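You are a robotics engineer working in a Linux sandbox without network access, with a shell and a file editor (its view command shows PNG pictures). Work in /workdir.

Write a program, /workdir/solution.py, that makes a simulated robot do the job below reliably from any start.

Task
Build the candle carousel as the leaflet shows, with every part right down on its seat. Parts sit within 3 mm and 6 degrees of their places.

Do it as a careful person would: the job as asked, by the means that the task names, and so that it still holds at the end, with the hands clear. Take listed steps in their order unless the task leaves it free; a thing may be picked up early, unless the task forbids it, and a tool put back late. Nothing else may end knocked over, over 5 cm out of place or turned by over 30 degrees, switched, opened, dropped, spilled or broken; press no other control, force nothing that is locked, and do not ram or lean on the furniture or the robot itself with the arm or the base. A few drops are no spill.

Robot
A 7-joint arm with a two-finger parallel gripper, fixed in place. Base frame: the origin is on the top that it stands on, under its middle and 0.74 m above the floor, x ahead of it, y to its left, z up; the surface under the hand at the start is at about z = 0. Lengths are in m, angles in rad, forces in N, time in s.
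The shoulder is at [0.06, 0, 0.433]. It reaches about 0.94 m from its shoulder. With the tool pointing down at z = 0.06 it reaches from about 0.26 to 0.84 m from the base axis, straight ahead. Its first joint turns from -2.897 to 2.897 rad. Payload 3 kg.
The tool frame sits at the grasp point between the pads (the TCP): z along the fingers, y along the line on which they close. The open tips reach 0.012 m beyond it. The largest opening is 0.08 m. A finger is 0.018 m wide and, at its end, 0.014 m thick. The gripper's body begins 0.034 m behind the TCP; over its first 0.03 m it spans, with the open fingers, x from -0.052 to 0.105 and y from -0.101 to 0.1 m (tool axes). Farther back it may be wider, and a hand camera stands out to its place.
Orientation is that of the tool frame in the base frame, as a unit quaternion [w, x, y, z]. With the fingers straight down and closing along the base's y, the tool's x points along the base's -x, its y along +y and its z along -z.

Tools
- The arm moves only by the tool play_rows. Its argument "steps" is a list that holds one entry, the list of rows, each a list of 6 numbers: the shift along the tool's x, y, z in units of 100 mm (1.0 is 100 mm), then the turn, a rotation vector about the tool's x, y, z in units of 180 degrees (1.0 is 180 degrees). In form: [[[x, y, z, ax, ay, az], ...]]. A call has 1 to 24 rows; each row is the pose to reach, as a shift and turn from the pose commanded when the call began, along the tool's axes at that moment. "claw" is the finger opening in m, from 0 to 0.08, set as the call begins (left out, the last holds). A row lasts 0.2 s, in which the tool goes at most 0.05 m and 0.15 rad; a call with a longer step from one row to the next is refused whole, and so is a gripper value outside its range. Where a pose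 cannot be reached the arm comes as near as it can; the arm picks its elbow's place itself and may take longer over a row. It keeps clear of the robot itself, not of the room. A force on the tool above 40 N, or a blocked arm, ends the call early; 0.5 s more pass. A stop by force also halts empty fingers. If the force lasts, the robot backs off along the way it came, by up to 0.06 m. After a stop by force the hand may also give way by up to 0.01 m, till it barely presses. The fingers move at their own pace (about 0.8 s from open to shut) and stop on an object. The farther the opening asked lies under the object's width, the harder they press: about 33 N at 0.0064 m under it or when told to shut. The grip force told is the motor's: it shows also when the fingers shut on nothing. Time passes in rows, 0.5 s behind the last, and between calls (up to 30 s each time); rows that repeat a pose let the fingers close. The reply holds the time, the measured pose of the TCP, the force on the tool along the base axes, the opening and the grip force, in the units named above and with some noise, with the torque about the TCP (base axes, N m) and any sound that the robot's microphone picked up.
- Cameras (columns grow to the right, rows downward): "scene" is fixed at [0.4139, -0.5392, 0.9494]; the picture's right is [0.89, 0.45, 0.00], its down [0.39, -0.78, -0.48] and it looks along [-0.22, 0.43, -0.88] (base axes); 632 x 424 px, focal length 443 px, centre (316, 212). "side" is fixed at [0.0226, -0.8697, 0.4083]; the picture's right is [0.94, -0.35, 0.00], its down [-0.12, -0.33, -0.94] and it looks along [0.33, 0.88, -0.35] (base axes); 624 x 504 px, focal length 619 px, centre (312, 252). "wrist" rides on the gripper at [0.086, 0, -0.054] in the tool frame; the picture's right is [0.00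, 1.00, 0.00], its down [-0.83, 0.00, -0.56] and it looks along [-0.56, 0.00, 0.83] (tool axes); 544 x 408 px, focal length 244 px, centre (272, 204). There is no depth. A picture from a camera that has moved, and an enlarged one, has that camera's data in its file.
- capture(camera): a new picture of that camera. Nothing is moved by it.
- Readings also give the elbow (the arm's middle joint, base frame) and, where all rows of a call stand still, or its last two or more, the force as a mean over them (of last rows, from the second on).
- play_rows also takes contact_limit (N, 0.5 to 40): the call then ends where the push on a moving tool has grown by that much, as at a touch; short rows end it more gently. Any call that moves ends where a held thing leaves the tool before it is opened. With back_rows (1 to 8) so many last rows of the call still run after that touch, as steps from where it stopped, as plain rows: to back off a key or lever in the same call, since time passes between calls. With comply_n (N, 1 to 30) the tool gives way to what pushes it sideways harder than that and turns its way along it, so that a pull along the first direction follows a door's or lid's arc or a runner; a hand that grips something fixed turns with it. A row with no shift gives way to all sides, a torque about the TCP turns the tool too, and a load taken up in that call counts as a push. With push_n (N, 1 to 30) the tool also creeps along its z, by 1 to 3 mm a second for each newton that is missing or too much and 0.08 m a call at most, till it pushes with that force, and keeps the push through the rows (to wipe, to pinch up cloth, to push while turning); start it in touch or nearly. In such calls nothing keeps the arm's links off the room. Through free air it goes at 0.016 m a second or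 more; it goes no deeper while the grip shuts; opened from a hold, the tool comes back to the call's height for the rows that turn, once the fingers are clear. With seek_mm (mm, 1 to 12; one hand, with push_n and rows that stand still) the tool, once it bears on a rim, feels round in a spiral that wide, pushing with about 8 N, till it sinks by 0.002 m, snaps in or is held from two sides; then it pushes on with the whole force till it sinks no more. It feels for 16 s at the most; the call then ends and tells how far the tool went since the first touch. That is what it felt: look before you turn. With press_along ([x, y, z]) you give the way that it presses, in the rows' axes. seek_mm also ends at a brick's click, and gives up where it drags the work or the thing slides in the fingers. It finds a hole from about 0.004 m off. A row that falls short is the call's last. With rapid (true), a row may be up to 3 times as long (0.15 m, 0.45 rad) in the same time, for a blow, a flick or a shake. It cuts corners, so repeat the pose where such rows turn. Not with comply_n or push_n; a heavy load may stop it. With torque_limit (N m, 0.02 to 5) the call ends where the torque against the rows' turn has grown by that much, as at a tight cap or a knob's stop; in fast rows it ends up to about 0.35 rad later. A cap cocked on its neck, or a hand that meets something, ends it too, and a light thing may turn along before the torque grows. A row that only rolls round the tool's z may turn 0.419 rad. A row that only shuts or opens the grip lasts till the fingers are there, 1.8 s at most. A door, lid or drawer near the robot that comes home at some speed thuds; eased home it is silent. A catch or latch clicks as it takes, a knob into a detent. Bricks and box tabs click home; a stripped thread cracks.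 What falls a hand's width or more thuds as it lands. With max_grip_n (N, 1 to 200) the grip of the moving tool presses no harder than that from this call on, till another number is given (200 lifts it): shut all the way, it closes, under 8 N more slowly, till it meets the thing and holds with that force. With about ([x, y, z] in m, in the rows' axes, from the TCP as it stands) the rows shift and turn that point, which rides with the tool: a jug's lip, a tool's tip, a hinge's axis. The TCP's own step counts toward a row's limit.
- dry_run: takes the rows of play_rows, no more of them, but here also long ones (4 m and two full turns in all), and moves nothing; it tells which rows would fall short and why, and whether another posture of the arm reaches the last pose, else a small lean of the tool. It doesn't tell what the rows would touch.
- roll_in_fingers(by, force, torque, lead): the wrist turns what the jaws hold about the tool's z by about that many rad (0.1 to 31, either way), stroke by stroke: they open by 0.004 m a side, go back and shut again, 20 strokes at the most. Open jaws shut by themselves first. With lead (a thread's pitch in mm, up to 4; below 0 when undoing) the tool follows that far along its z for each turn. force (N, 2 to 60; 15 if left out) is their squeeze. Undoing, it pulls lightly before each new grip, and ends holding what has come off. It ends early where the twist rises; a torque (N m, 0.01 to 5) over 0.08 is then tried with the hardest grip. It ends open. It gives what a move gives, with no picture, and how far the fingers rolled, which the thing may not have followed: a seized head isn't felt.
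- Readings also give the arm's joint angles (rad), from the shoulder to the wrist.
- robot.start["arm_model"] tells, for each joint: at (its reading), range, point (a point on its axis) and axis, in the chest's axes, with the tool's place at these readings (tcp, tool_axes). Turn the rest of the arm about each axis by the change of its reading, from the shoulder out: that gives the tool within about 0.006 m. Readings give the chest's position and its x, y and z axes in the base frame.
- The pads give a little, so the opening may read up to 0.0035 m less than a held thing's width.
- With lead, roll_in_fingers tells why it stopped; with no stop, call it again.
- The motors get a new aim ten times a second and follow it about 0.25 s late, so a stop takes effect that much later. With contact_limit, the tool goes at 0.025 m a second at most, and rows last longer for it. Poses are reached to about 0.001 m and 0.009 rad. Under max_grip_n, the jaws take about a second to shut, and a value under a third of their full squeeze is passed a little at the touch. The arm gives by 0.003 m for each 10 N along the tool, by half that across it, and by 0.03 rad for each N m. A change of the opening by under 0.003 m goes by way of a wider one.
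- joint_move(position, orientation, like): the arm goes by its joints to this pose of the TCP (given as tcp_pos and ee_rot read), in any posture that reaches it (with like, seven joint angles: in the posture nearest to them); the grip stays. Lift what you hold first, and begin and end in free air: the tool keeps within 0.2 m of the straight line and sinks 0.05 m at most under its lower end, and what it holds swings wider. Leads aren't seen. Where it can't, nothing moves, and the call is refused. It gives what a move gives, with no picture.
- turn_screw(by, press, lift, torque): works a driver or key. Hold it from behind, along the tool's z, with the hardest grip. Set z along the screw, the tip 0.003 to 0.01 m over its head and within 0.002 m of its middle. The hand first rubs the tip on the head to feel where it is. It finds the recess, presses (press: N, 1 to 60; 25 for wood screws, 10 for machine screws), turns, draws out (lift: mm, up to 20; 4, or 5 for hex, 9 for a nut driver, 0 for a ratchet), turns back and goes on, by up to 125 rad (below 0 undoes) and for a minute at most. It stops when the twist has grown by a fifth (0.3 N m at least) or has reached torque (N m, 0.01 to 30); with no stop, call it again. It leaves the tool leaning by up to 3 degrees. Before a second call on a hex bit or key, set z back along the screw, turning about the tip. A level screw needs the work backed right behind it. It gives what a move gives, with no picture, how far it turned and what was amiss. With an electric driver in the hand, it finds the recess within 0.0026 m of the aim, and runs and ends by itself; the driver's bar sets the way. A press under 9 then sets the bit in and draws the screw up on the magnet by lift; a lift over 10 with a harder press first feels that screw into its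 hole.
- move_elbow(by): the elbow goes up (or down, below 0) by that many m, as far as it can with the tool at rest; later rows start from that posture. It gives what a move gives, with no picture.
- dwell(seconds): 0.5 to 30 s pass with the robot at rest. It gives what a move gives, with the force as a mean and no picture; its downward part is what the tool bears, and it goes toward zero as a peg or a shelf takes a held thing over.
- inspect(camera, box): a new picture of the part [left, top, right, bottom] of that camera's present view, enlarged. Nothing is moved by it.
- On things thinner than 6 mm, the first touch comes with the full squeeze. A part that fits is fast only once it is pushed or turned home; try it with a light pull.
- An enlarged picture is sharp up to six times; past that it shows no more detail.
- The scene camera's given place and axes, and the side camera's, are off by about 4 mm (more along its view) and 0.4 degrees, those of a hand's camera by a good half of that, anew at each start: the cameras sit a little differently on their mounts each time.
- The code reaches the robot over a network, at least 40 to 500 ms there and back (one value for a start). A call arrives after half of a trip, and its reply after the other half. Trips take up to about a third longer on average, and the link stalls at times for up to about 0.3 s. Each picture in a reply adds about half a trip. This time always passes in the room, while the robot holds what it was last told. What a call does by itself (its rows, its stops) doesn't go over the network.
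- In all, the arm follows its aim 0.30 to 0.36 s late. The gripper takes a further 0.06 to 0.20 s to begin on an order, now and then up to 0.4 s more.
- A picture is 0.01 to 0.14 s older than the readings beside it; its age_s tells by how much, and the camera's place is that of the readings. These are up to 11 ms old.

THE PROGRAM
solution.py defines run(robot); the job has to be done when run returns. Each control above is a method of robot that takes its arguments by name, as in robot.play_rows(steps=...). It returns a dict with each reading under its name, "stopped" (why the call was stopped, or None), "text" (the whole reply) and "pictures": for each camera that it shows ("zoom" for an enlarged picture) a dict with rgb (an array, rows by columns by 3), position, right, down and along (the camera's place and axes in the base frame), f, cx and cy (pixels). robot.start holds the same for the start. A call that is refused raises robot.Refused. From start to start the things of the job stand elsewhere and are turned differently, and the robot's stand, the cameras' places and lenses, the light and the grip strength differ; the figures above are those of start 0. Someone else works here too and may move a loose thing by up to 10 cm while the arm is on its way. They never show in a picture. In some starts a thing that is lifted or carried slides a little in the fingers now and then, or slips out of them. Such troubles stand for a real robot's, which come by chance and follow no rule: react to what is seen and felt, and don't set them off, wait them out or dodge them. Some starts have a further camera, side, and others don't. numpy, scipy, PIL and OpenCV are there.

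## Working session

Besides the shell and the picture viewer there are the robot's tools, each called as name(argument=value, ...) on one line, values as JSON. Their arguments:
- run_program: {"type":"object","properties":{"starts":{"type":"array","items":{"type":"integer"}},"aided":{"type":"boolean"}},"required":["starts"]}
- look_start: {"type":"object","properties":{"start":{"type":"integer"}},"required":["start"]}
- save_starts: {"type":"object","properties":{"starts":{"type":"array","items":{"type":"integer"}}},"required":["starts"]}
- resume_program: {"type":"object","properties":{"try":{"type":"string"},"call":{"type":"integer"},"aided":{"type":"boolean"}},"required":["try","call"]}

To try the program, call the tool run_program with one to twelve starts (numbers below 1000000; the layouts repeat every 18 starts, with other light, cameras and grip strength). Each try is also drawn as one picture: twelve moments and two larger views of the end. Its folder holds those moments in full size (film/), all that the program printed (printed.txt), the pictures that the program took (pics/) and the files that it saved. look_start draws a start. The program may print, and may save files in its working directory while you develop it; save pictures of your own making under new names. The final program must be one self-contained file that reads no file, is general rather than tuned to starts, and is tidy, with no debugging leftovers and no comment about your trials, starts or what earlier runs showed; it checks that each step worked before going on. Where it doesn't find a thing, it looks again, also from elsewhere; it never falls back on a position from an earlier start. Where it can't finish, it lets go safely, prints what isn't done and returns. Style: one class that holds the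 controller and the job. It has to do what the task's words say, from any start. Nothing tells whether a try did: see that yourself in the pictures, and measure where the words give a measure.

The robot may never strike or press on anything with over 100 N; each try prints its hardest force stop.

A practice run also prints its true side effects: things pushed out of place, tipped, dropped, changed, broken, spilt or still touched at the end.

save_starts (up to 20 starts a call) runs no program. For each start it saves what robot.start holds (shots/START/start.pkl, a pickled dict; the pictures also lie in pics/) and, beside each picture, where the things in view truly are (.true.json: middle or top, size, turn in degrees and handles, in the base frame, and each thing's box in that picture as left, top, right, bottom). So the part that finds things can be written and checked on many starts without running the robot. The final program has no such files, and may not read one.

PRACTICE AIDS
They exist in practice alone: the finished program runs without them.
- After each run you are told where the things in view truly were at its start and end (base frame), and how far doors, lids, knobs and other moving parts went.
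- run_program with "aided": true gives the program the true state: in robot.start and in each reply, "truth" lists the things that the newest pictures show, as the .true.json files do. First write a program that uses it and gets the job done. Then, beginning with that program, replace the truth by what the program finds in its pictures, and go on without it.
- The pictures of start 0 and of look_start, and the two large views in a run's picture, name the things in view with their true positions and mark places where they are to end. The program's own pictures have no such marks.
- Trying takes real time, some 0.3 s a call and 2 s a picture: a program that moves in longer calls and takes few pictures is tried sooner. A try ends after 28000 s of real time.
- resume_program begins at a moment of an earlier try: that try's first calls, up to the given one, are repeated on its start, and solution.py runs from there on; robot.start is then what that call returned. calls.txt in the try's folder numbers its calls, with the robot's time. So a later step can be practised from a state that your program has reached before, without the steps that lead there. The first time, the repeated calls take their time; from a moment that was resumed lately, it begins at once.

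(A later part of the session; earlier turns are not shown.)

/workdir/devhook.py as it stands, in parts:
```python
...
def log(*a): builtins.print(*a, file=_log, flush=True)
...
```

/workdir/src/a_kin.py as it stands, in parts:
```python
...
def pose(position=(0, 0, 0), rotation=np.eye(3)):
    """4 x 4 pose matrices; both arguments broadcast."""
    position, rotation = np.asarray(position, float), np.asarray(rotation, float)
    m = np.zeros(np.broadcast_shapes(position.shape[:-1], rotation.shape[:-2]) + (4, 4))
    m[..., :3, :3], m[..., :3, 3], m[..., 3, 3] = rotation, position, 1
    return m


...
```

run_program(starts=[1,2,3,4,5,6], aided=true)

```text
start 1: the program ran to its end; ended at 800 s after 489 calls; force stops 0; side effects: none; picture: runs/018_start1/film.png
truly, at the start (base frame, m): carousel base middle [0.254, -0.014, 0.02], turned -93.0 degrees; turntable middle [0.163, -0.23, 0.088], turned -56.0 degrees; fir tree middle [0.481, 0.321, 0.031], turned -58.0 degrees; gnome middle [0.191, 0.353, 0.032], turned -57.0 degrees; turned pillar middle [0.314, 0.353, 0.077], turned -64.0 degrees; candle cup middle [0.362, -0.561, 0.015], turned -171.0 degrees; thin candle middle [0.267, 0.33, 0.048], turned -64.0 degrees; turned pillar middle [0.336, 0.308, 0.077], turned -64.0 degrees; candle cup middle [0.181, -0.39, 0.015], turned 61.0 degrees; thin candle middle [0.289, 0.285, 0.048], turned -64.0 degrees; turned pillar middle [0.358, 0.263, 0.077], turned -64.0 degrees; candle cup middle [0.337, -0.495, 0.015], turned -5.0 degrees; thin candle middle [0.312, 0.24, 0.048], turned -64.0 degrees; turned pillar middle [0.38, 0.218, 0.077], turned -64.0 degrees; candle cup middle [0.413, -0.145, 0.015], turned -142.0 degrees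; thin candle middle [0.334, 0.195, 0.048], turned -64.0 degrees
truly, at the end (base frame, m): carousel base middle [0.354, -0.014, 0.02], turned -49.0 degrees; turntable middle [0.354, -0.014, 0.113], turned 40.0 degrees; fir tree middle [0.328, -0.035, 0.073], turned 129.0 degrees; gnome middle [0.379, 0.007, 0.074], turned -165.0 degrees; turned pillar middle [0.422, -0.019, 0.088], turned -124.0 degrees; candle cup middle [0.415, -0.084, 0.038], turned 20.0 degrees; thin candle middle [0.415, -0.084, 0.075], turned -169.0 degrees; turned pillar middle [0.349, -0.082, 0.088], turned -64.0 degrees; candle cup middle [0.292, 0.056, 0.038], turned -107.0 degrees; thin candle middle [0.284, -0.076, 0.075], turned 176.0 degrees; turned pillar middle [0.286, -0.009, 0.088], turned -139.0 degrees; candle cup middle [0.284, -0.075, 0.038], turned 80.0 degrees; thin candle middle [0.292, 0.057, 0.075], turned 26.0 degrees; turned pillar middle [0.359, 0.054, 0.088], turned -19.0 degrees; candle cup middle [0.424, 0.047, 0.038], turned -131.0 degrees; thin candle middle [0.424, 0.048, 0.075], turned -34.0 degrees
real 648 s, in calls 553 s

start 2: the program ran to its end; ended at 343 s after 193 calls; force stops 0; side effects: cc pillar2 is still touched; picture: runs/018_start2/film.png
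truly, at the start (base frame, m): carousel base middle [0.264, 0.09, 0.02], turned -92.0 degrees; turntable middle [0.186, -0.162, 0.088], turned -81.0 degrees; fir tree middle [0.29, 0.461, 0.031], turned -66.0 degrees; gnome middle [0.501, 0.302, 0.032], turned 102.0 degrees; turned pillar middle [0.417, 0.444, 0.077], turned -96.0 degrees; candle cup middle [0.146, -0.445, 0.015], turned 170.0 degrees; thin candle middle [0.365, 0.449, 0.048], turned -96.0 degrees; turned pillar middle [0.412, 0.394, 0.077], turned -96.0 degrees; candle cup middle [0.183, -0.279, 0.015], turned 142.0 degrees; thin candle middle [0.36, 0.4, 0.048], turned -96.0 degrees; turned pillar middle [0.406, 0.344, 0.077], turned -96.0 degrees; candle cup middle [0.02, -0.304, 0.015], turned -48.0 degrees; thin candle middle [0.355, 0.35, 0.048], turned -96.0 degrees; turned pillar middle [0.401, 0.295, 0.077], turned -96.0 degrees; candle cup middle [0.335, -0.106, 0.015], turned 25.0 degrees; thin candle middle [0.349, 0.3, 0.048], turned -96.0 degrees
truly, at the end (base frame, m): carousel base middle [0.362, 0.05, 0.02], turned -52.0 degrees; turntable middle [0.362, 0.05, 0.113], turned 41.0 degrees; fir tree middle [0.387, 0.072, 0.073], turned -149.0 degrees; gnome middle [0.337, 0.028, 0.074], turned -70.0 degrees; turned pillar middle [0.417, 0.443, 0.077], turned -97.0 degrees; candle cup middle [0.146, -0.445, 0.015], turned 170.0 degrees; thin candle middle [0.365, 0.449, 0.048], turned -97.0 degrees; turned pillar middle [0.411, 0.393, 0.077], turned -97.0 degrees; candle cup middle [0.183, -0.279, 0.015], turned 142.0 degrees; thin candle middle [0.359, 0.399, 0.048], turned -97.0 degrees; turned pillar middle [0.506, -0.054, 0.246], turned -117.0 degrees; candle cup middle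 [0.02, -0.304, 0.015], turned -48.0 degrees; thin candle middle [0.354, 0.35, 0.048], turned -97.0 degrees; turned pillar middle [0.37, 0.117, 0.088], turned -6.0 degrees; candle cup middle [0.335, -0.106, 0.015], turned 25.0 degrees; thin candle middle [0.348, 0.3, 0.048], turned -97.0 degrees
ntimeError("too many mishaps in a row")
RuntimeError: too many mishaps in a row

real 282 s, in calls 217 s

start 3: the program ran to its end; ended at 562 s after 366 calls; force stops 0; side effects: none; picture: runs/018_start3/film.png
truly, at the start (base frame, m): carousel base middle [0.239, 0.09, 0.02], turned -88.0 degrees; turntable middle [0.207, -0.159, 0.088], turned -85.0 degrees; fir tree middle [0.424, 0.089, 0.031], turned -75.0 degrees; gnome middle [0.039, 0.353, 0.032], turned -93.0 degrees; turned pillar middle [0.402, 0.44, 0.077], turned -98.0 degrees; candle cup middle [0.391, 0.002, 0.015], turned 166.0 degrees; thin candle middle [0.35, 0.448, 0.048], turned -98.0 degrees; turned pillar middle [0.395, 0.391, 0.077], turned -98.0 degrees; candle cup middle [0.206, -0.289, 0.015], turned -49.0 degrees; thin candle middle [0.343, 0.398, 0.048], turned -98.0 degrees; turned pillar middle [0.388, 0.341, 0.077], turned -98.0 degrees; candle cup middle [0.134, -0.262, 0.015], turned -121.0 degrees; thin candle middle [0.336, 0.349, 0.048], turned -98.0 degrees; turned pillar middle [0.381, 0.292, 0.077], turned -98.0 degrees; candle cup middle [0.306, -0.111, 0.015], turned 119.0 degrees; thin candle middle [0.329, 0.299, 0.048], turned -98.0 degrees
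truly, at the end (base frame, m): carousel base middle [0.358, 0.131, 0.02], turned -125.0 degrees; turntable middle [0.358, 0.131, 0.113], turned -37.0 degrees; fir tree middle [0.384, 0.111, 0.073], turned -142.0 degrees; turned pillar middle [0.37, 0.064, 0.088], turned 145.0 degrees; candle cup middle [0.404, -0.08, 0.015], turned 136.0 degrees; thin candle middle [0.351, 0.448, 0.048], turned -98.0 degrees; turned pillar middle [0.291, 0.119, 0.088], turned -155.0 degrees; candle cup middle [0.206, -0.289, 0.015], turned -49.0 degrees; thin candle middle [0.343, 0.398, 0.048], turned -98.0 degrees; turned pillar middle [0.346, 0.197, 0.088], turned 25.0 degrees; candle cup middle [0.134, -0.262, 0.015], turned -121.0 degrees; thin candle middle [0.336, 0.348, 0.048], turned -98.0 degrees; turned pillar middle [0.425, 0.143, 0.088], turned -20.0 degrees; candle cup middle [0.306, -0.111, 0.015], turned 119.0 degrees; thin candle middle [0.329, 0.299, 0.048], turned -98.0 degrees; top cross middle [0.359, 0.13, 0.144], turned -170.0 degrees
ntimeError("too many mishaps in a row")
RuntimeError: too many mishaps in a row

real 432 s, in calls 361 s

start 4: the program ran to its end; ended at 634 s after 346 calls; force stops 0; side effects: cc pillar0 is still touched; picture: runs/018_start4/film.png
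truly, at the start (base frame, m): carousel base middle [0.259, 0.133, 0.02], turned -86.0 degrees; turntable middle [0.209, -0.09, 0.088], turned -90.0 degrees; fir tree middle [0.322, 0.542, 0.031], turned 164.0 degrees; gnome middle [0.133, 0.529, 0.032], turned 165.0 degrees; turned pillar middle [0.403, 0.468, 0.077], turned -82.0 degrees; candle cup middle [0.19, -0.213, 0.015], turned -93.0 degrees; thin candle middle [0.351, 0.461, 0.048], turned -82.0 degrees; turned pillar middle [0.41, 0.418, 0.077], turned -82.0 degrees; candle cup middle [0.315, -0.411, 0.015], turned -148.0 degrees; thin candle middle [0.358, 0.411, 0.048], turned -82.0 degrees; turned pillar middle [0.417, 0.369, 0.077], turned -82.0 degrees; candle cup middle [0.128, -0.269, 0.015], turned -114.0 degrees; thin candle middle [0.365, 0.362, 0.048], turned -82.0 degrees; turned pillar middle [0.423, 0.319, 0.077], turned -82.0 degrees; candle cup middle [0.359, -0.085, 0.015], turned 73.0 degrees; thin candle middle [0.372, 0.312, 0.048], turned -82.0 degrees
truly, at the end (base frame, m): carousel base middle [0.342, 0.094, 0.02], turned -126.0 degrees; turntable middle [0.342, 0.094, 0.113], turned -42.0 degrees; fir tree middle [0.366, 0.071, 0.073], turned -45.0 degrees; gnome middle [0.317, 0.116, 0.074], turned 147.0 degrees; turned pillar middle [0.35, 0.026, 0.114], turned 162.0 degrees; candle cup middle [0.19, -0.213, 0.015], turned -93.0 degrees; thin candle middle [0.352, 0.46, 0.048], turned -82.0 degrees; turned pillar middle [0.274, 0.083, 0.088], turned -141.0 degrees; candle cup middle [0.315, -0.411, 0.015], turned -148.0 degrees; thin candle middle [0.358, 0.411, 0.048], turned -82.0 degrees; turned pillar middle [0.332, 0.161, 0.088], turned 24.0 degrees; candle cup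 middle [0.128, -0.269, 0.015], turned -114.0 degrees; thin candle middle [0.365, 0.361, 0.048], turned -82.0 degrees; turned pillar middle [0.409, 0.104, 0.088], turned -7.0 degrees; candle cup middle [0.359, -0.085, 0.015], turned 73.0 degrees; thin candle middle [0.372, 0.312, 0.048], turned -82.0 degrees
ntimeError("too many mishaps in a row")
RuntimeError: too many mishaps in a row

real 443 s, in calls 374 s

start 5: the program ran to its end; ended at 765 s after 474 calls; force stops 0; side effects: none; picture: runs/018_start5/film.png
truly, at the start (base frame, m): carousel base middle [0.269, 0.055, 0.02], turned -89.0 degrees; turntable middle [0.152, -0.197, 0.088], turned -41.0 degrees; gnome middle [0.439, 0.32, 0.032], turned 154.0 degrees; turned pillar middle [0.36, 0.386, 0.077], turned -89.0 degrees; candle cup middle [0.366, -0.141, 0.015], turned 10.0 degrees; thin candle middle [0.308, 0.385, 0.048], turned -89.0 degrees; turned pillar middle [0.36, 0.336, 0.077], turned -89.0 degrees; candle cup middle [0.311, -0.491, 0.015], turned -108.0 degrees; thin candle middle [0.308, 0.335, 0.048], turned -89.0 degrees; turned pillar middle [0.361, 0.286, 0.077], turned -89.0 degrees; candle cup middle [0.194, -0.361, 0.015], turned 159.0 degrees; thin candle middle [0.309, 0.285, 0.048], turned -89.0 degrees; turned pillar middle [0.361, 0.236, 0.077], turned -89.0 degrees; candle cup middle [0.421, -0.005, 0.015], turned -3.0 degrees; thin candle middle [0.309, 0.235, 0.048], turned -89.0 degrees; top cross middle [0.219, 0.235, 0.006], turned -48.0 degrees
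truly, at the end (base frame, m): carousel base middle [0.409, 0.057, 0.02], turned -113.0 degrees; turntable middle [0.409, 0.057, 0.113], turned 67.0 degrees; fir tree middle [0.422, 0.087, 0.073], turned -41.0 degrees; gnome middle [0.396, 0.027, 0.074], turned 11.0 degrees; turned pillar middle [0.472, 0.083, 0.088], turned -143.0 degrees; candle cup middle [0.446, 0.143, 0.038], turned 107.0 degrees; thin candle middle [0.494, 0.02, 0.075], turned 171.0 degrees; turned pillar middle [0.435, -0.006, 0.088], turned -39.0 degrees; candle cup middle [0.495, 0.021, 0.038], turned 109.0 degrees; thin candle middle [0.372, -0.029, 0.075], turned -160.0 degrees; turned pillar middle [0.346, 0.032, 0.088], turned -156.0 degrees; candle cup middle [0.373, -0.029, 0.038], turned 150.0 degrees; thin candle middle [0.446, 0.142, 0.075], turned 7.0 degrees; turned pillar middle [0.384, 0.12, 0.088], turned -9.0 degrees; candle cup middle [0.323, 0.094, 0.038], turned 31.0 degrees; thin candle middle [0.323, 0.094, 0.075], turned 52.0 degrees
real 653 s, in calls 564 s

start 6: the program ran to its end; ended at 749 s after 528 calls; force stops 0; side effects: none; picture: runs/018_start6/film.png
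truly, at the start (base frame, m): carousel base middle [0.272, 0.078, 0.02], turned -89.0 degrees; turntable middle [0.166, -0.143, 0.088], turned -82.0 degrees; fir tree middle [0.233, 0.503, 0.031], turned -82.0 degrees; gnome middle [0.562, 0.394, 0.032], turned 103.0 degrees; turned pillar middle [0.371, 0.427, 0.077], turned -91.0 degrees; candle cup middle [0.362, -0.078, 0.015], turned -155.0 degrees; thin candle middle [0.319, 0.429, 0.048], turned -91.0 degrees; turned pillar middle [0.37, 0.377, 0.077], turned -91.0 degrees; candle cup middle [0.103, -0.275, 0.015], turned 8.0 degrees; thin candle middle [0.318, 0.379, 0.048], turned -91.0 degrees; turned pillar middle [0.369, 0.327, 0.077], turned -91.0 degrees; candle cup middle [0.187, -0.306, 0.015], turned 11.0 degrees; thin candle middle [0.317, 0.329, 0.048], turned -91.0 degrees; turned pillar middle [0.368, 0.278, 0.077], turned -91.0 degrees; candle cup middle [0.435, 0.071, 0.015], turned -158.0 degrees; thin candle middle [0.316, 0.279, 0.048], turned -91.0 degrees
truly, at the end (base frame, m): carousel base middle [0.352, 0.078, 0.02], turned -46.0 degrees; turntable middle [0.352, 0.078, 0.113], turned 44.0 degrees; fir tree middle [0.376, 0.1, 0.073], turned 154.0 degrees; gnome middle [0.328, 0.055, 0.074], turned 101.0 degrees; turned pillar middle [0.42, 0.077, 0.088], turned -121.0 degrees; candle cup middle [0.419, 0.142, 0.038], turned -79.0 degrees; thin candle middle [0.319, 0.429, 0.048], turned -91.0 degrees; turned pillar middle [0.351, 0.01, 0.088], turned -61.0 degrees; candle cup middle [0.103, -0.275, 0.015], turned 8.0 degrees; thin candle middle [0.318, 0.379, 0.048], turned -91.0 degrees; turned pillar middle [0.284, 0.079, 0.088], turned -136.0 degrees; candle cup middle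 [0.305, -0.09, 0.015], turned -35.0 degrees; thin candle middle [0.317, 0.329, 0.048], turned -91.0 degrees; turned pillar middle [0.353, 0.146, 0.088], turned -1.0 degrees; candle cup middle [0.287, 0.145, 0.038], turned -113.0 degrees; thin candle middle [0.316, 0.279, 0.048], turned -91.0 degrees
ntimeError("too many mishaps in a row")
RuntimeError: too many mishaps in a row

real 560 s, in calls 487 s
```

```bash
cd /workdir; cat > lg.sh <<'EOF'
#!/bin/bash
for d in runs/$1_start*; do echo "== $d"; grep -E "Trying|!!|FAIL|HID|REFUSED|Error|Not done|EVENT" $d/log.txt | sed -E 's/doubt\([^)]*\)//; s/; the commanded pose.*//; s/## Trying again://; s/ +/ /g' | cut -c1-130 | uniq -c | sed -E 's/^ *1 //' | head -${2:-14}; echo "  shorts:" $(grep -E "short" $d/log.txt | grep -v '!!' | awk '{print $3}'); done
EOF
chmod +x lg.sh; ./lg.sh 018
```

```text
== runs/018_start1
 36 see base FAIL 0.07/870 d(0.2 1.4 -0.1) z0.3 err(-27.9 66.5 -0.1) dyaw -1.0
 the base is not seen at its place.
 45 see base FAIL 0.05/1164 d(-2.5 0.1 0.2) z0.6 err(-27.9 66.5 -0.1) dyaw -1.0
 the turntable stands otherwise than was planned for.
 461 see pillar HID 0.96/27 d(-0.4 -0.1 0.4) z23.5 err(0.8 -0.1 -0.4)
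 473 see turntable HID 1.00/6 d(-2.7 -1.3 -0.7) z26.0 err(0.5 0.3 1.2) dyaw -1.1
 476 see turntable HID 1.00/14 d(-0.4 -0.5 0.1) z25.8 err(0.2 0.2 0.2) dyaw -1.0
 489 see candle cup HID 0.90/20 d(-0.5 0.2 -0.8) z23.0 err(1.7 -0.2 0.8)
 489 see pillar HID 0.00/0 d(-0.4 -0.1 0.3) z23.2 err(0.8 -0.1 -0.6)
 489 see candle HID 1.00/17 d(0.1 -0.5 -0.1) z39.2 err(0.4 1.2 0.2)
  shorts: -0.2 -0.0 -0.7 0.1 -0.5 0.2 -0.9 -0.4 -0.3 -4.9 0.4 -0.5 -0.0 -0.5 -0.5 -1.9 -2.7 -3.8 -1.5 0.5
== runs/018_start2
 REFUSED 137 joint_move it found no way there; nothing moved
 it found no way there; nothing moved.
 REFUSED 139 joint_move it found no way there; nothing moved
 it found no way there; nothing moved.
 REFUSED 163 joint_move it found no way there; nothing moved
 it found no way there; nothing moved.
 REFUSED 165 joint_move it found no way there; nothing moved
 it found no way there; nothing moved.
 REFUSED 189 joint_move it found no way there; nothing moved
 it found no way there; nothing moved.
 REFUSED 191 joint_move it found no way there; nothing moved
 it found no way there; nothing moved.
 REFUSED 193 joint_move it found no way there; nothing moved
 it found no way there; nothing moved.
  shorts: 0.3 0.8 1.1 0.8 -0.4 -0.6
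== runs/018_start3
 the pillar was not reached.
      7  the candle cup was not reached.
 raise RuntimeError("too many mishaps in a row")
RuntimeError: too many mishaps in a row
  shorts: -1.3 -0.4 -1.8 0.5 -0.9 0.6 0.3 -0.4 -0.3 -4.8 -0.1
== runs/018_start4
 the base was not reached.
 !! 57 play_rows stopped in row 24: the held thing left the tool
      2  the pillar was not reached.
 REFUSED 245 joint_move it found no way there; nothing moved
 it found no way there; nothing moved.
 REFUSED 247 joint_move it found no way there; nothing moved
 it found no way there; nothing moved.
 the pillar was not reached.
      7  the pillar is not seen clearly in the fingers.
 raise RuntimeError("too many mishaps in a row")
RuntimeError: too many mishaps in a row
  shorts: -0.7 -0.5 -0.4 1.8 0.5 0.2 -0.5
== runs/018_start5
 the turntable stands otherwise than was planned for.
 458 see turntable HID 0.90/21 d(-0.4 0.2 -0.7) z25.9 err(0.3 -1.3 1.2) dyaw -0.4
 461 see turntable HID 0.00/0 d(-0.4 0.4 -0.7) z25.2 err(0.1 -1.0 0.4) dyaw -0.3
 474 see gnome HID 0.00/0 d(0.1 0.5 0.6) z44.1 err(-0.1 -2.0 1.6)
 474 see fir tree HID 0.00/0 d(0.5 0.2 1.3) z43.7 err(-0.4 -1.3 0.4)
 474 see candle cup HID 0.94/17 d(0.3 0.3 -0.3) z22.5 err(-0.3 -1.8 -0.2)
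 474 see candle cup HID 1.00/18 d(-0.2 0.1 -0.1) z22.5 err(-0.2 0.1 -0.4)
 474 see pillar HID 0.00/0 d(-0.1 1.1 -1.2) z22.7 err(0.0 -1.7 0.4)
 474 see pillar HID 0.69/13 d(0.9 0.9 -0.2) z22.7 err(-0.7 -0.8 -0.6)
 474 see candle HID 0.56/18 d(-0.3 1.1 0.7) z38.9 err(0.4 -0.9 -0.8)
 474 see candle HID 1.00/9 d(-0.1 0.1 -0.4) z38.9 err(-0.6 -0.7 0.3)
  shorts: -0.4 -0.2 0.2 -1.0 -0.8 -0.6 0.2 -0.1 -1.5 -3.6 -0.0 -0.5 -0.7 -0.2 -1.7 -0.9 -1.5 -2.4 -0.8 0.5
== runs/018_start6
 the candle cup was not reached.
 !! 312 joint_move the held thing left the tool
 the candle cup has slipped out of the fingers.
 321 see candle cup FAIL 0.24/227 d(-0.1 1.6 -86.7) z1.5 err(4.8 -15.6 88.1) tilt 113
 321 see candle cup FAIL 0.49/227 d(-0.4 1.6 -0.1) z1.0 err(-1.2 -3.6 1.1) tilt 113
 349 see candle cup FAIL 0.41/256 d(-1.5 -0.4 -0.4) z1.1 err(-0.9 -1.6 1.5) tilt 113
 the candle cup is not seen at its place.
 358 see candle cup FAIL 0.54/241 d(-0.8 0.5 -0.3) z1.2 err(-0.9 -1.6 1.5) tilt 113
 358 see candle cup FAIL 0.55/241 d(0.1 2.1 0.0) z1.1 err(-1.9 -3.6 1.1) tilt 113
 386 see candle cup FAIL 0.42/255 d(-1.0 -0.2 -0.4) z1.2 err(-1.1 -1.5 1.6) tilt 113
 the candle cup is not seen at its place.
 395 see candle cup FAIL 0.51/240 d(-0.9 0.2 -0.3) z1.4 err(-1.1 -1.5 1.6) tilt 113
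 395 see candle cup FAIL 0.52/240 d(-1.8 1.3 0.2) z1.3 err(-0.1 -2.5 1.1) tilt 113
 423 see candle cup FAIL 0.39/256 d(-1.0 -0.7 -0.6) z1.0 err(-1.2 -1.1 1.7) tilt 113
  shorts: -0.4 0.5 1.3 8.7 -0.5 13.5 2.0 0.8 0.2 1.2 -3.8 1.1 1.8 0.2
```

View /workdir/runs/018_start1/film.png

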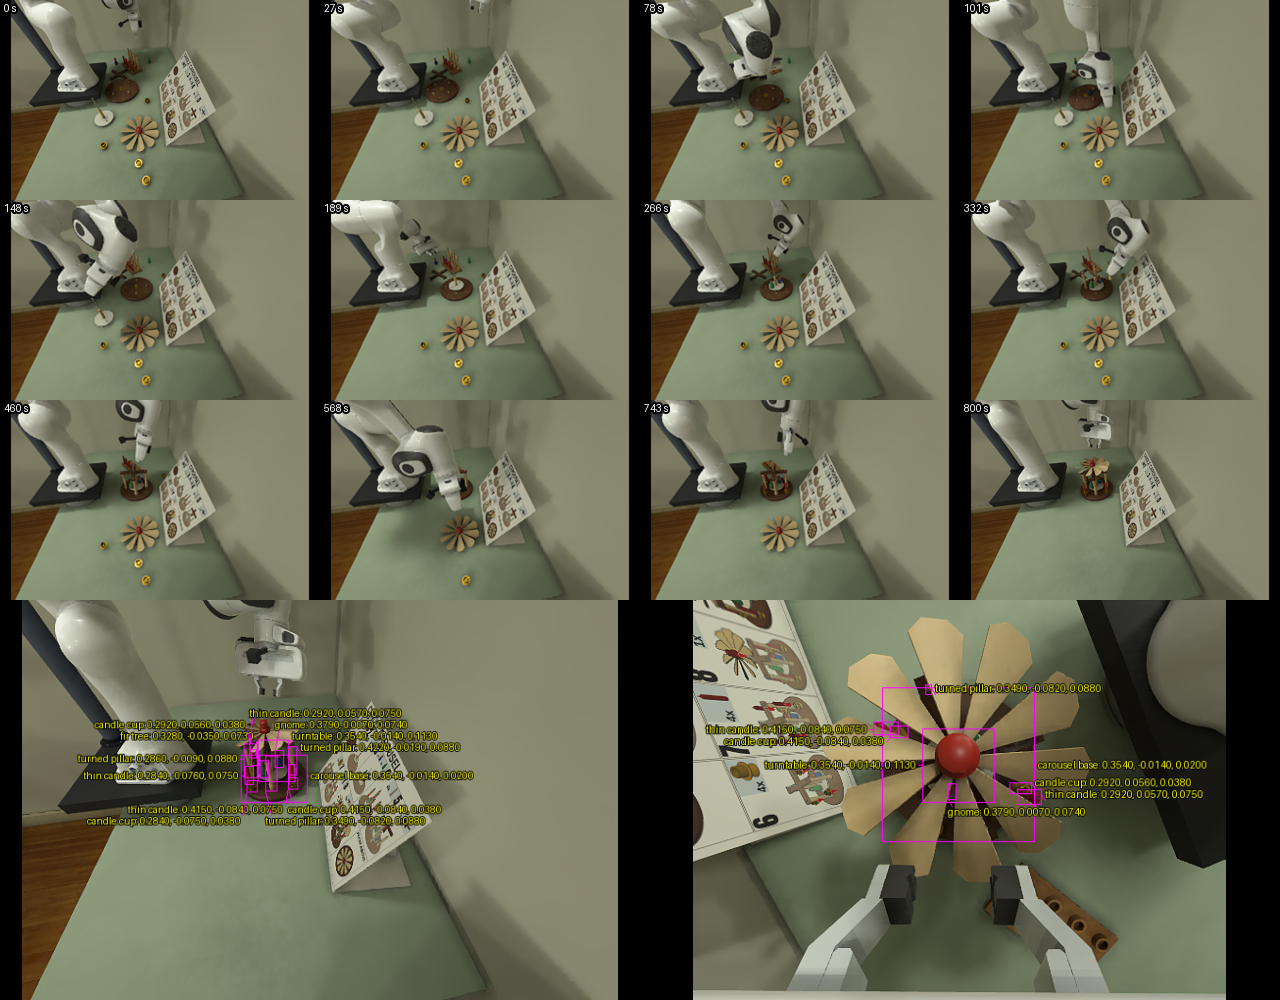

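```bash
cd /workdir && cat > al.sh <<'EOF'
#!/bin/bash
awk -v a=$2 -v b=$3 '$1>=a && $1<=b' runs/$1/all.txt | sed -E "s/ M \[[^]]*\]//; s/; the commanded pose.*//; s/'//g; s/, /,/g; s/the force on the tool changed by as much as was asked/CONTACT/" | cut -c1-260
EOF
chmod +x al.sh; grep -B3 "REFUSED 137" runs/018_start2/log.txt | cut -c1-160; ./al.sh 018_start2 134 140; echo; for s in 3 4 6; do grep -B2 "not reached" runs/018_start$s/log.txt | grep -E "REACH" | cut -c1-170 | head -4; done
```

```text
   132 see rack  0.93/986 d(0.2 -0.1 0.3) z1.0 doubt(0.0 0.1 0.2) 
   132 see pillar  0.99/282 d(-0.2 0.1 -0.3) z12.8 doubt(0.1 0.1 0.6) err(0.2 -0.3 0.3)
   134 see pillar  1.00/238 d(-0.2 -0.2 0.2) z12.9 doubt(0.2 0.2 0.5) err(-0.0 -0.4 0.4)
   REFUSED 137 joint_move it found no way there; nothing moved
135 play_rows {claw: 0.0,rows: 1,last: [0.0,0.0,0.0,0.0,-0.0,0.0]} -> t 251.3 [0.4064,0.3414,0.0943] F [-0.6,0.5,0.6] gap 0.0155 33.3 q [0.511,0.614,0.113,2.224,1.117,0.714,0.492] | None []
136 play_rows {rows: 8,last: [0.385,-0.003,-0.46,-0.0,0.0,0.0]} -> t 253.9 [0.4066,0.341,0.155] F [-0.8,-0.4,-0.1] gap 0.0155 33.1 q [0.517,0.447,0.099,2.299,1.047,0.775,0.599] | None []
138 dwell {seconds: 1} -> t 256.7 [0.4065,0.3411,0.155] F [0.3,0.3,-0.1] gap 0.0154 32.9 q [0.517,0.447,0.099,2.299,1.047,0.775,0.599] | None []
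140 dwell {seconds: 1} -> t 259.6 [0.4066,0.3411,0.155] F [-0.3,1.2,-0.5] gap 0.0154 33.0 q [0.517,0.447,0.099,2.299,1.047,0.775,0.599] | None []

270 t=390 REACH candle cup at (405.6 -80.0 1.1) cost 0.1 lean 40 yaw 75 out(0.0 0.0 58.0) q[-0.5  0.5  0.1  2.6  1.2  0.7  0.2]
285 t=417 REACH candle cup at (405.3 -79.8 -0.5) cost 0.1 lean 40 yaw 75 out(0.0 0.0 58.0) q[-0.6  0.5  0.2  2.6  1.2  0.7  0.2]
300 t=444 REACH candle cup at (405.2 -79.7 -0.6) cost 0.1 lean 40 yaw 75 out(0.0 0.0 58.0) q[-0.6  0.5  0.2  2.6  1.2  0.7  0.2]
315 t=471 REACH candle cup at (405.3 -79.8 -0.4) cost 0.1 lean 40 yaw 75 out(0.0 0.0 58.0) q[-0.6  0.5  0.2  2.6  1.2  0.7  0.2]
32 t=71 REACH base at (258.6 132.6 1.7) cost 0.5 lean 20 yaw -41 out(0.0 0.0 60.0) q[ 0.4  0.3  0.2  2.8 -1.8  0.4 -0.1]
260 t=487 REACH pillar at (560.8 224.6 0.7) cost 0.0 lean 40 yaw -90 out(0.0 0.0 58.0) q[ 0.7  0.7 -0.1  1.9 -0.6  1.1 -0.6]
246 t=358 REACH candle cup at (360.6 -78.3 0.3) cost 0.0 lean 40 yaw 150 out(0.0 0.0 58.0) q[-0.3  0.5  0.   2.5  0.2  0.9  0.1]
```

```bash
cd /workdir && ./al.sh 018_start3 273 277; grep -B3 "pillar was not reached" runs/018_start3/log.txt | cut -c1-150;  ./al.sh 018_start4 36 39;./al.sh 018_start4 56 58;  ./al.sh 018_start4 263 267; ./al.sh 018_start6 249 253; grep -A3 -B3 "not seen clearly" runs/018_start4/log.txt | head -8 | cut -c1-150; grep -c "" runs/018_start4/all.txt; cat runs/018*/all.txt | grep "contact_limit': 5" | grep "as much" | sed -E "s/ M \[[^]]*\]//; s/; the commanded pose.*//; s/'//g; s/, /,/g; s/the force on the tool changed by as much as was asked/CONTACT/" | cut -c1-260 | head
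```

```text
275 play_rows {contact_limit: 5,rows: 7,last: [-0.394,-0.01,0.441,-0.0,-0.001,-0.001]} -> t 398.4 [0.4035,-0.0829,0.0333] F [0.0,-0.7,0.3] gap 0.0338 0.1 q [-0.548,0.67,0.113,2.45,1.319,0.63,0.058] | None []
276 play_rows {rows: 5,last: [0.393,0.014,-0.441,-0.0,0.001,0.003]} -> t 400.1 [0.4048,-0.082,0.0919] F [-0.6,-0.4,0.0] gap 0.0338 0.1 q [-0.531,0.469,0.098,2.559,1.236,0.684,0.197] | None []
277 dwell {seconds: 1} -> t 401.7 [0.405,-0.0822,0.0919] F [0.4,-0.1,-0.5] gap 0.0338 0.0 q [-0.532,0.471,0.096,2.557,1.236,0.686,0.197] | None []
186 t=265 REACH pillar at (396.0 391.1 12.8) cost 0.1 lean 78 yaw 142 out(0.0 0.0 60.0) q[0.5 0.8 0.  1.9 1.1 1.5 0.4]
   191 see rack  0.92/595 d(-0.1 0.3 0.2) z0.9 doubt(0.1 0.0 0.1) 
   191 see pillar  0.98/287 d(-0.0 0.1 -0.4) z12.5 doubt(0.2 0.2 0.6) err(0.8 0.5 0.0)
## Trying again: the pillar was not reached.
37 play_rows {contact_limit: 5,rows: 7,last: [-0.201,-0.008,0.569,-0.001,0.001,-0.001]} -> t 80.3 [0.2817,0.16,0.0409] F [-0.2,-1.0,0.7] gap 0.0798 0.0 q [0.389,0.578,0.182,2.665,-1.988,0.48,0.12] | None []
38 play_rows {rows: 6,last: [0.21,0.014,-0.585,-0.0,-0.0,-0.0]} -> t 82.6 [0.2807,0.1591,0.1047] F [-0.2,0.9,0.0] gap 0.0798 0.0 q [0.386,0.305,0.18,2.813,-1.759,0.4,-0.115] | None []
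39 dwell {seconds: 1} -> t 84.4 [0.2807,0.1592,0.1045] F [0.0,0.2,-0.2] gap 0.0798 0.0 q [0.386,0.305,0.18,2.813,-1.759,0.4,-0.115] | None []
56 play_rows {claw: 0.064,rows: 1,last: [0.0,0.0,-0.0,-0.0,0.0,-0.0]} -> t 119.0 [0.2809,0.1589,0.0438] F [1.5,1.6,-0.3] gap 0.0747 20.1 q [0.382,0.565,0.182,2.674,-1.991,0.471,0.113] | None []
57 play_rows {rows: 24,last: [1.044,-0.123,0.377,-0.085,-0.001,0.234]} -> t 125.2 [0.3709,0.0954,0.0436] F [-2.0,-0.3,0.9] gap 0.0644 1.0 q [0.173,0.581,0.079,2.562,-1.412,0.393,0.01] | stopped in row 24: the held thing left the tool
58 play_rows {claw: 0.08,rows: 1,last: [0.0,-0.0,0.0,0.0,-0.0,-0.0]} -> t 126.6 [0.3708,0.0954,0.0435] F [0.1,0.6,-0.1] gap 0.0801 0.0 q [0.173,0.581,0.079,2.562,-1.412,0.393,0.01] | None []
265 play_rows {contact_limit: 5,rows: 7,last: [-0.371,-0.01,0.44,0.001,0.0,0.0]} -> t 495.4 [0.5635,0.2267,0.0833] F [0.7,0.0,-0.8] gap 0.0299 0.2 q [0.635,0.833,-0.063,1.798,-0.625,1.033,-0.515] | None []
266 play_rows {rows: 5,last: [0.369,0.025,-0.439,-0.001,-0.001,-0.002]} -> t 497.3 [0.5578,0.2255,0.1404] F [-0.5,0.5,0.3] gap 0.0299 0.1 q [0.63,0.689,-0.049,1.876,-0.611,1.093,-0.557] | None []
267 dwell {seconds: 1} -> t 499.2 [0.5579,0.2255,0.1404] F [0.9,-0.2,0.5] gap 0.0299 0.0 q [0.63,0.691,-0.049,1.874,-0.609,1.093,-0.557] | None []
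251 play_rows {contact_limit: 5,rows: 7,last: [-0.371,0.002,0.433,0.0,0.001,-0.001]} -> t 366.3 [0.3647,-0.0801,0.035] F [-0.2,0.4,0.3] gap 0.034 0.1 q [-0.311,0.684,0.002,2.374,0.192,0.78,0.03] | None []
252 play_rows {rows: 5,last: [0.387,-0.005,-0.418,-0.0,-0.0,0.0]} -> t 368.1 [0.3611,-0.0787,0.0912] F [-0.2,0.2,-0.2] gap 0.034 0.0 q [-0.304,0.504,-0.007,2.459,0.182,0.871,0.045] | None []
253 dwell {seconds: 1} -> t 369.6 [0.361,-0.0786,0.0913] F [0.0,-0.5,0.7] gap 0.034 0.0 q [-0.304,0.504,-0.007,2.459,0.182,0.873,0.045] | None []
   307 see pillar  0.99/284 d(-0.3 0.4 -0.2) z13.2 doubt(0.1 0.1 0.6) err(-0.5 0.1 0.7)
   309 see pillar  1.00/240 d(-0.1 -0.1 -0.2) z13.0 doubt(0.1 0.2 0.5) err(-0.7 -0.1 0.5)
   316 hold 0.28/375 d(-1.6 1.0 0.3) rot(9.3 33.2 -1.0) doubt(1.1 0.3 0.9) err(0.6 0.1 39.3) tilt 1
## Trying again: the pillar is not seen clearly in the fingers.
   320 hold 0.27/376 d(-1.7 0.9 0.3) rot(8.6 34.5 -2.0) doubt(1.2 0.3 0.9) err(0.6 0.1 39.3) tilt 1
## Trying again: the pillar is not seen clearly in the fingers.
   326 hold 0.26/386 d(-0.0 -1.7 -1.0) rot(-17.7 -17.0 3.1) doubt(0.9 0.3 0.7) err(-1.7 0.8 38.8) tilt 1
## Trying again: the pillar is not seen clearly in the fingers.
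209
```

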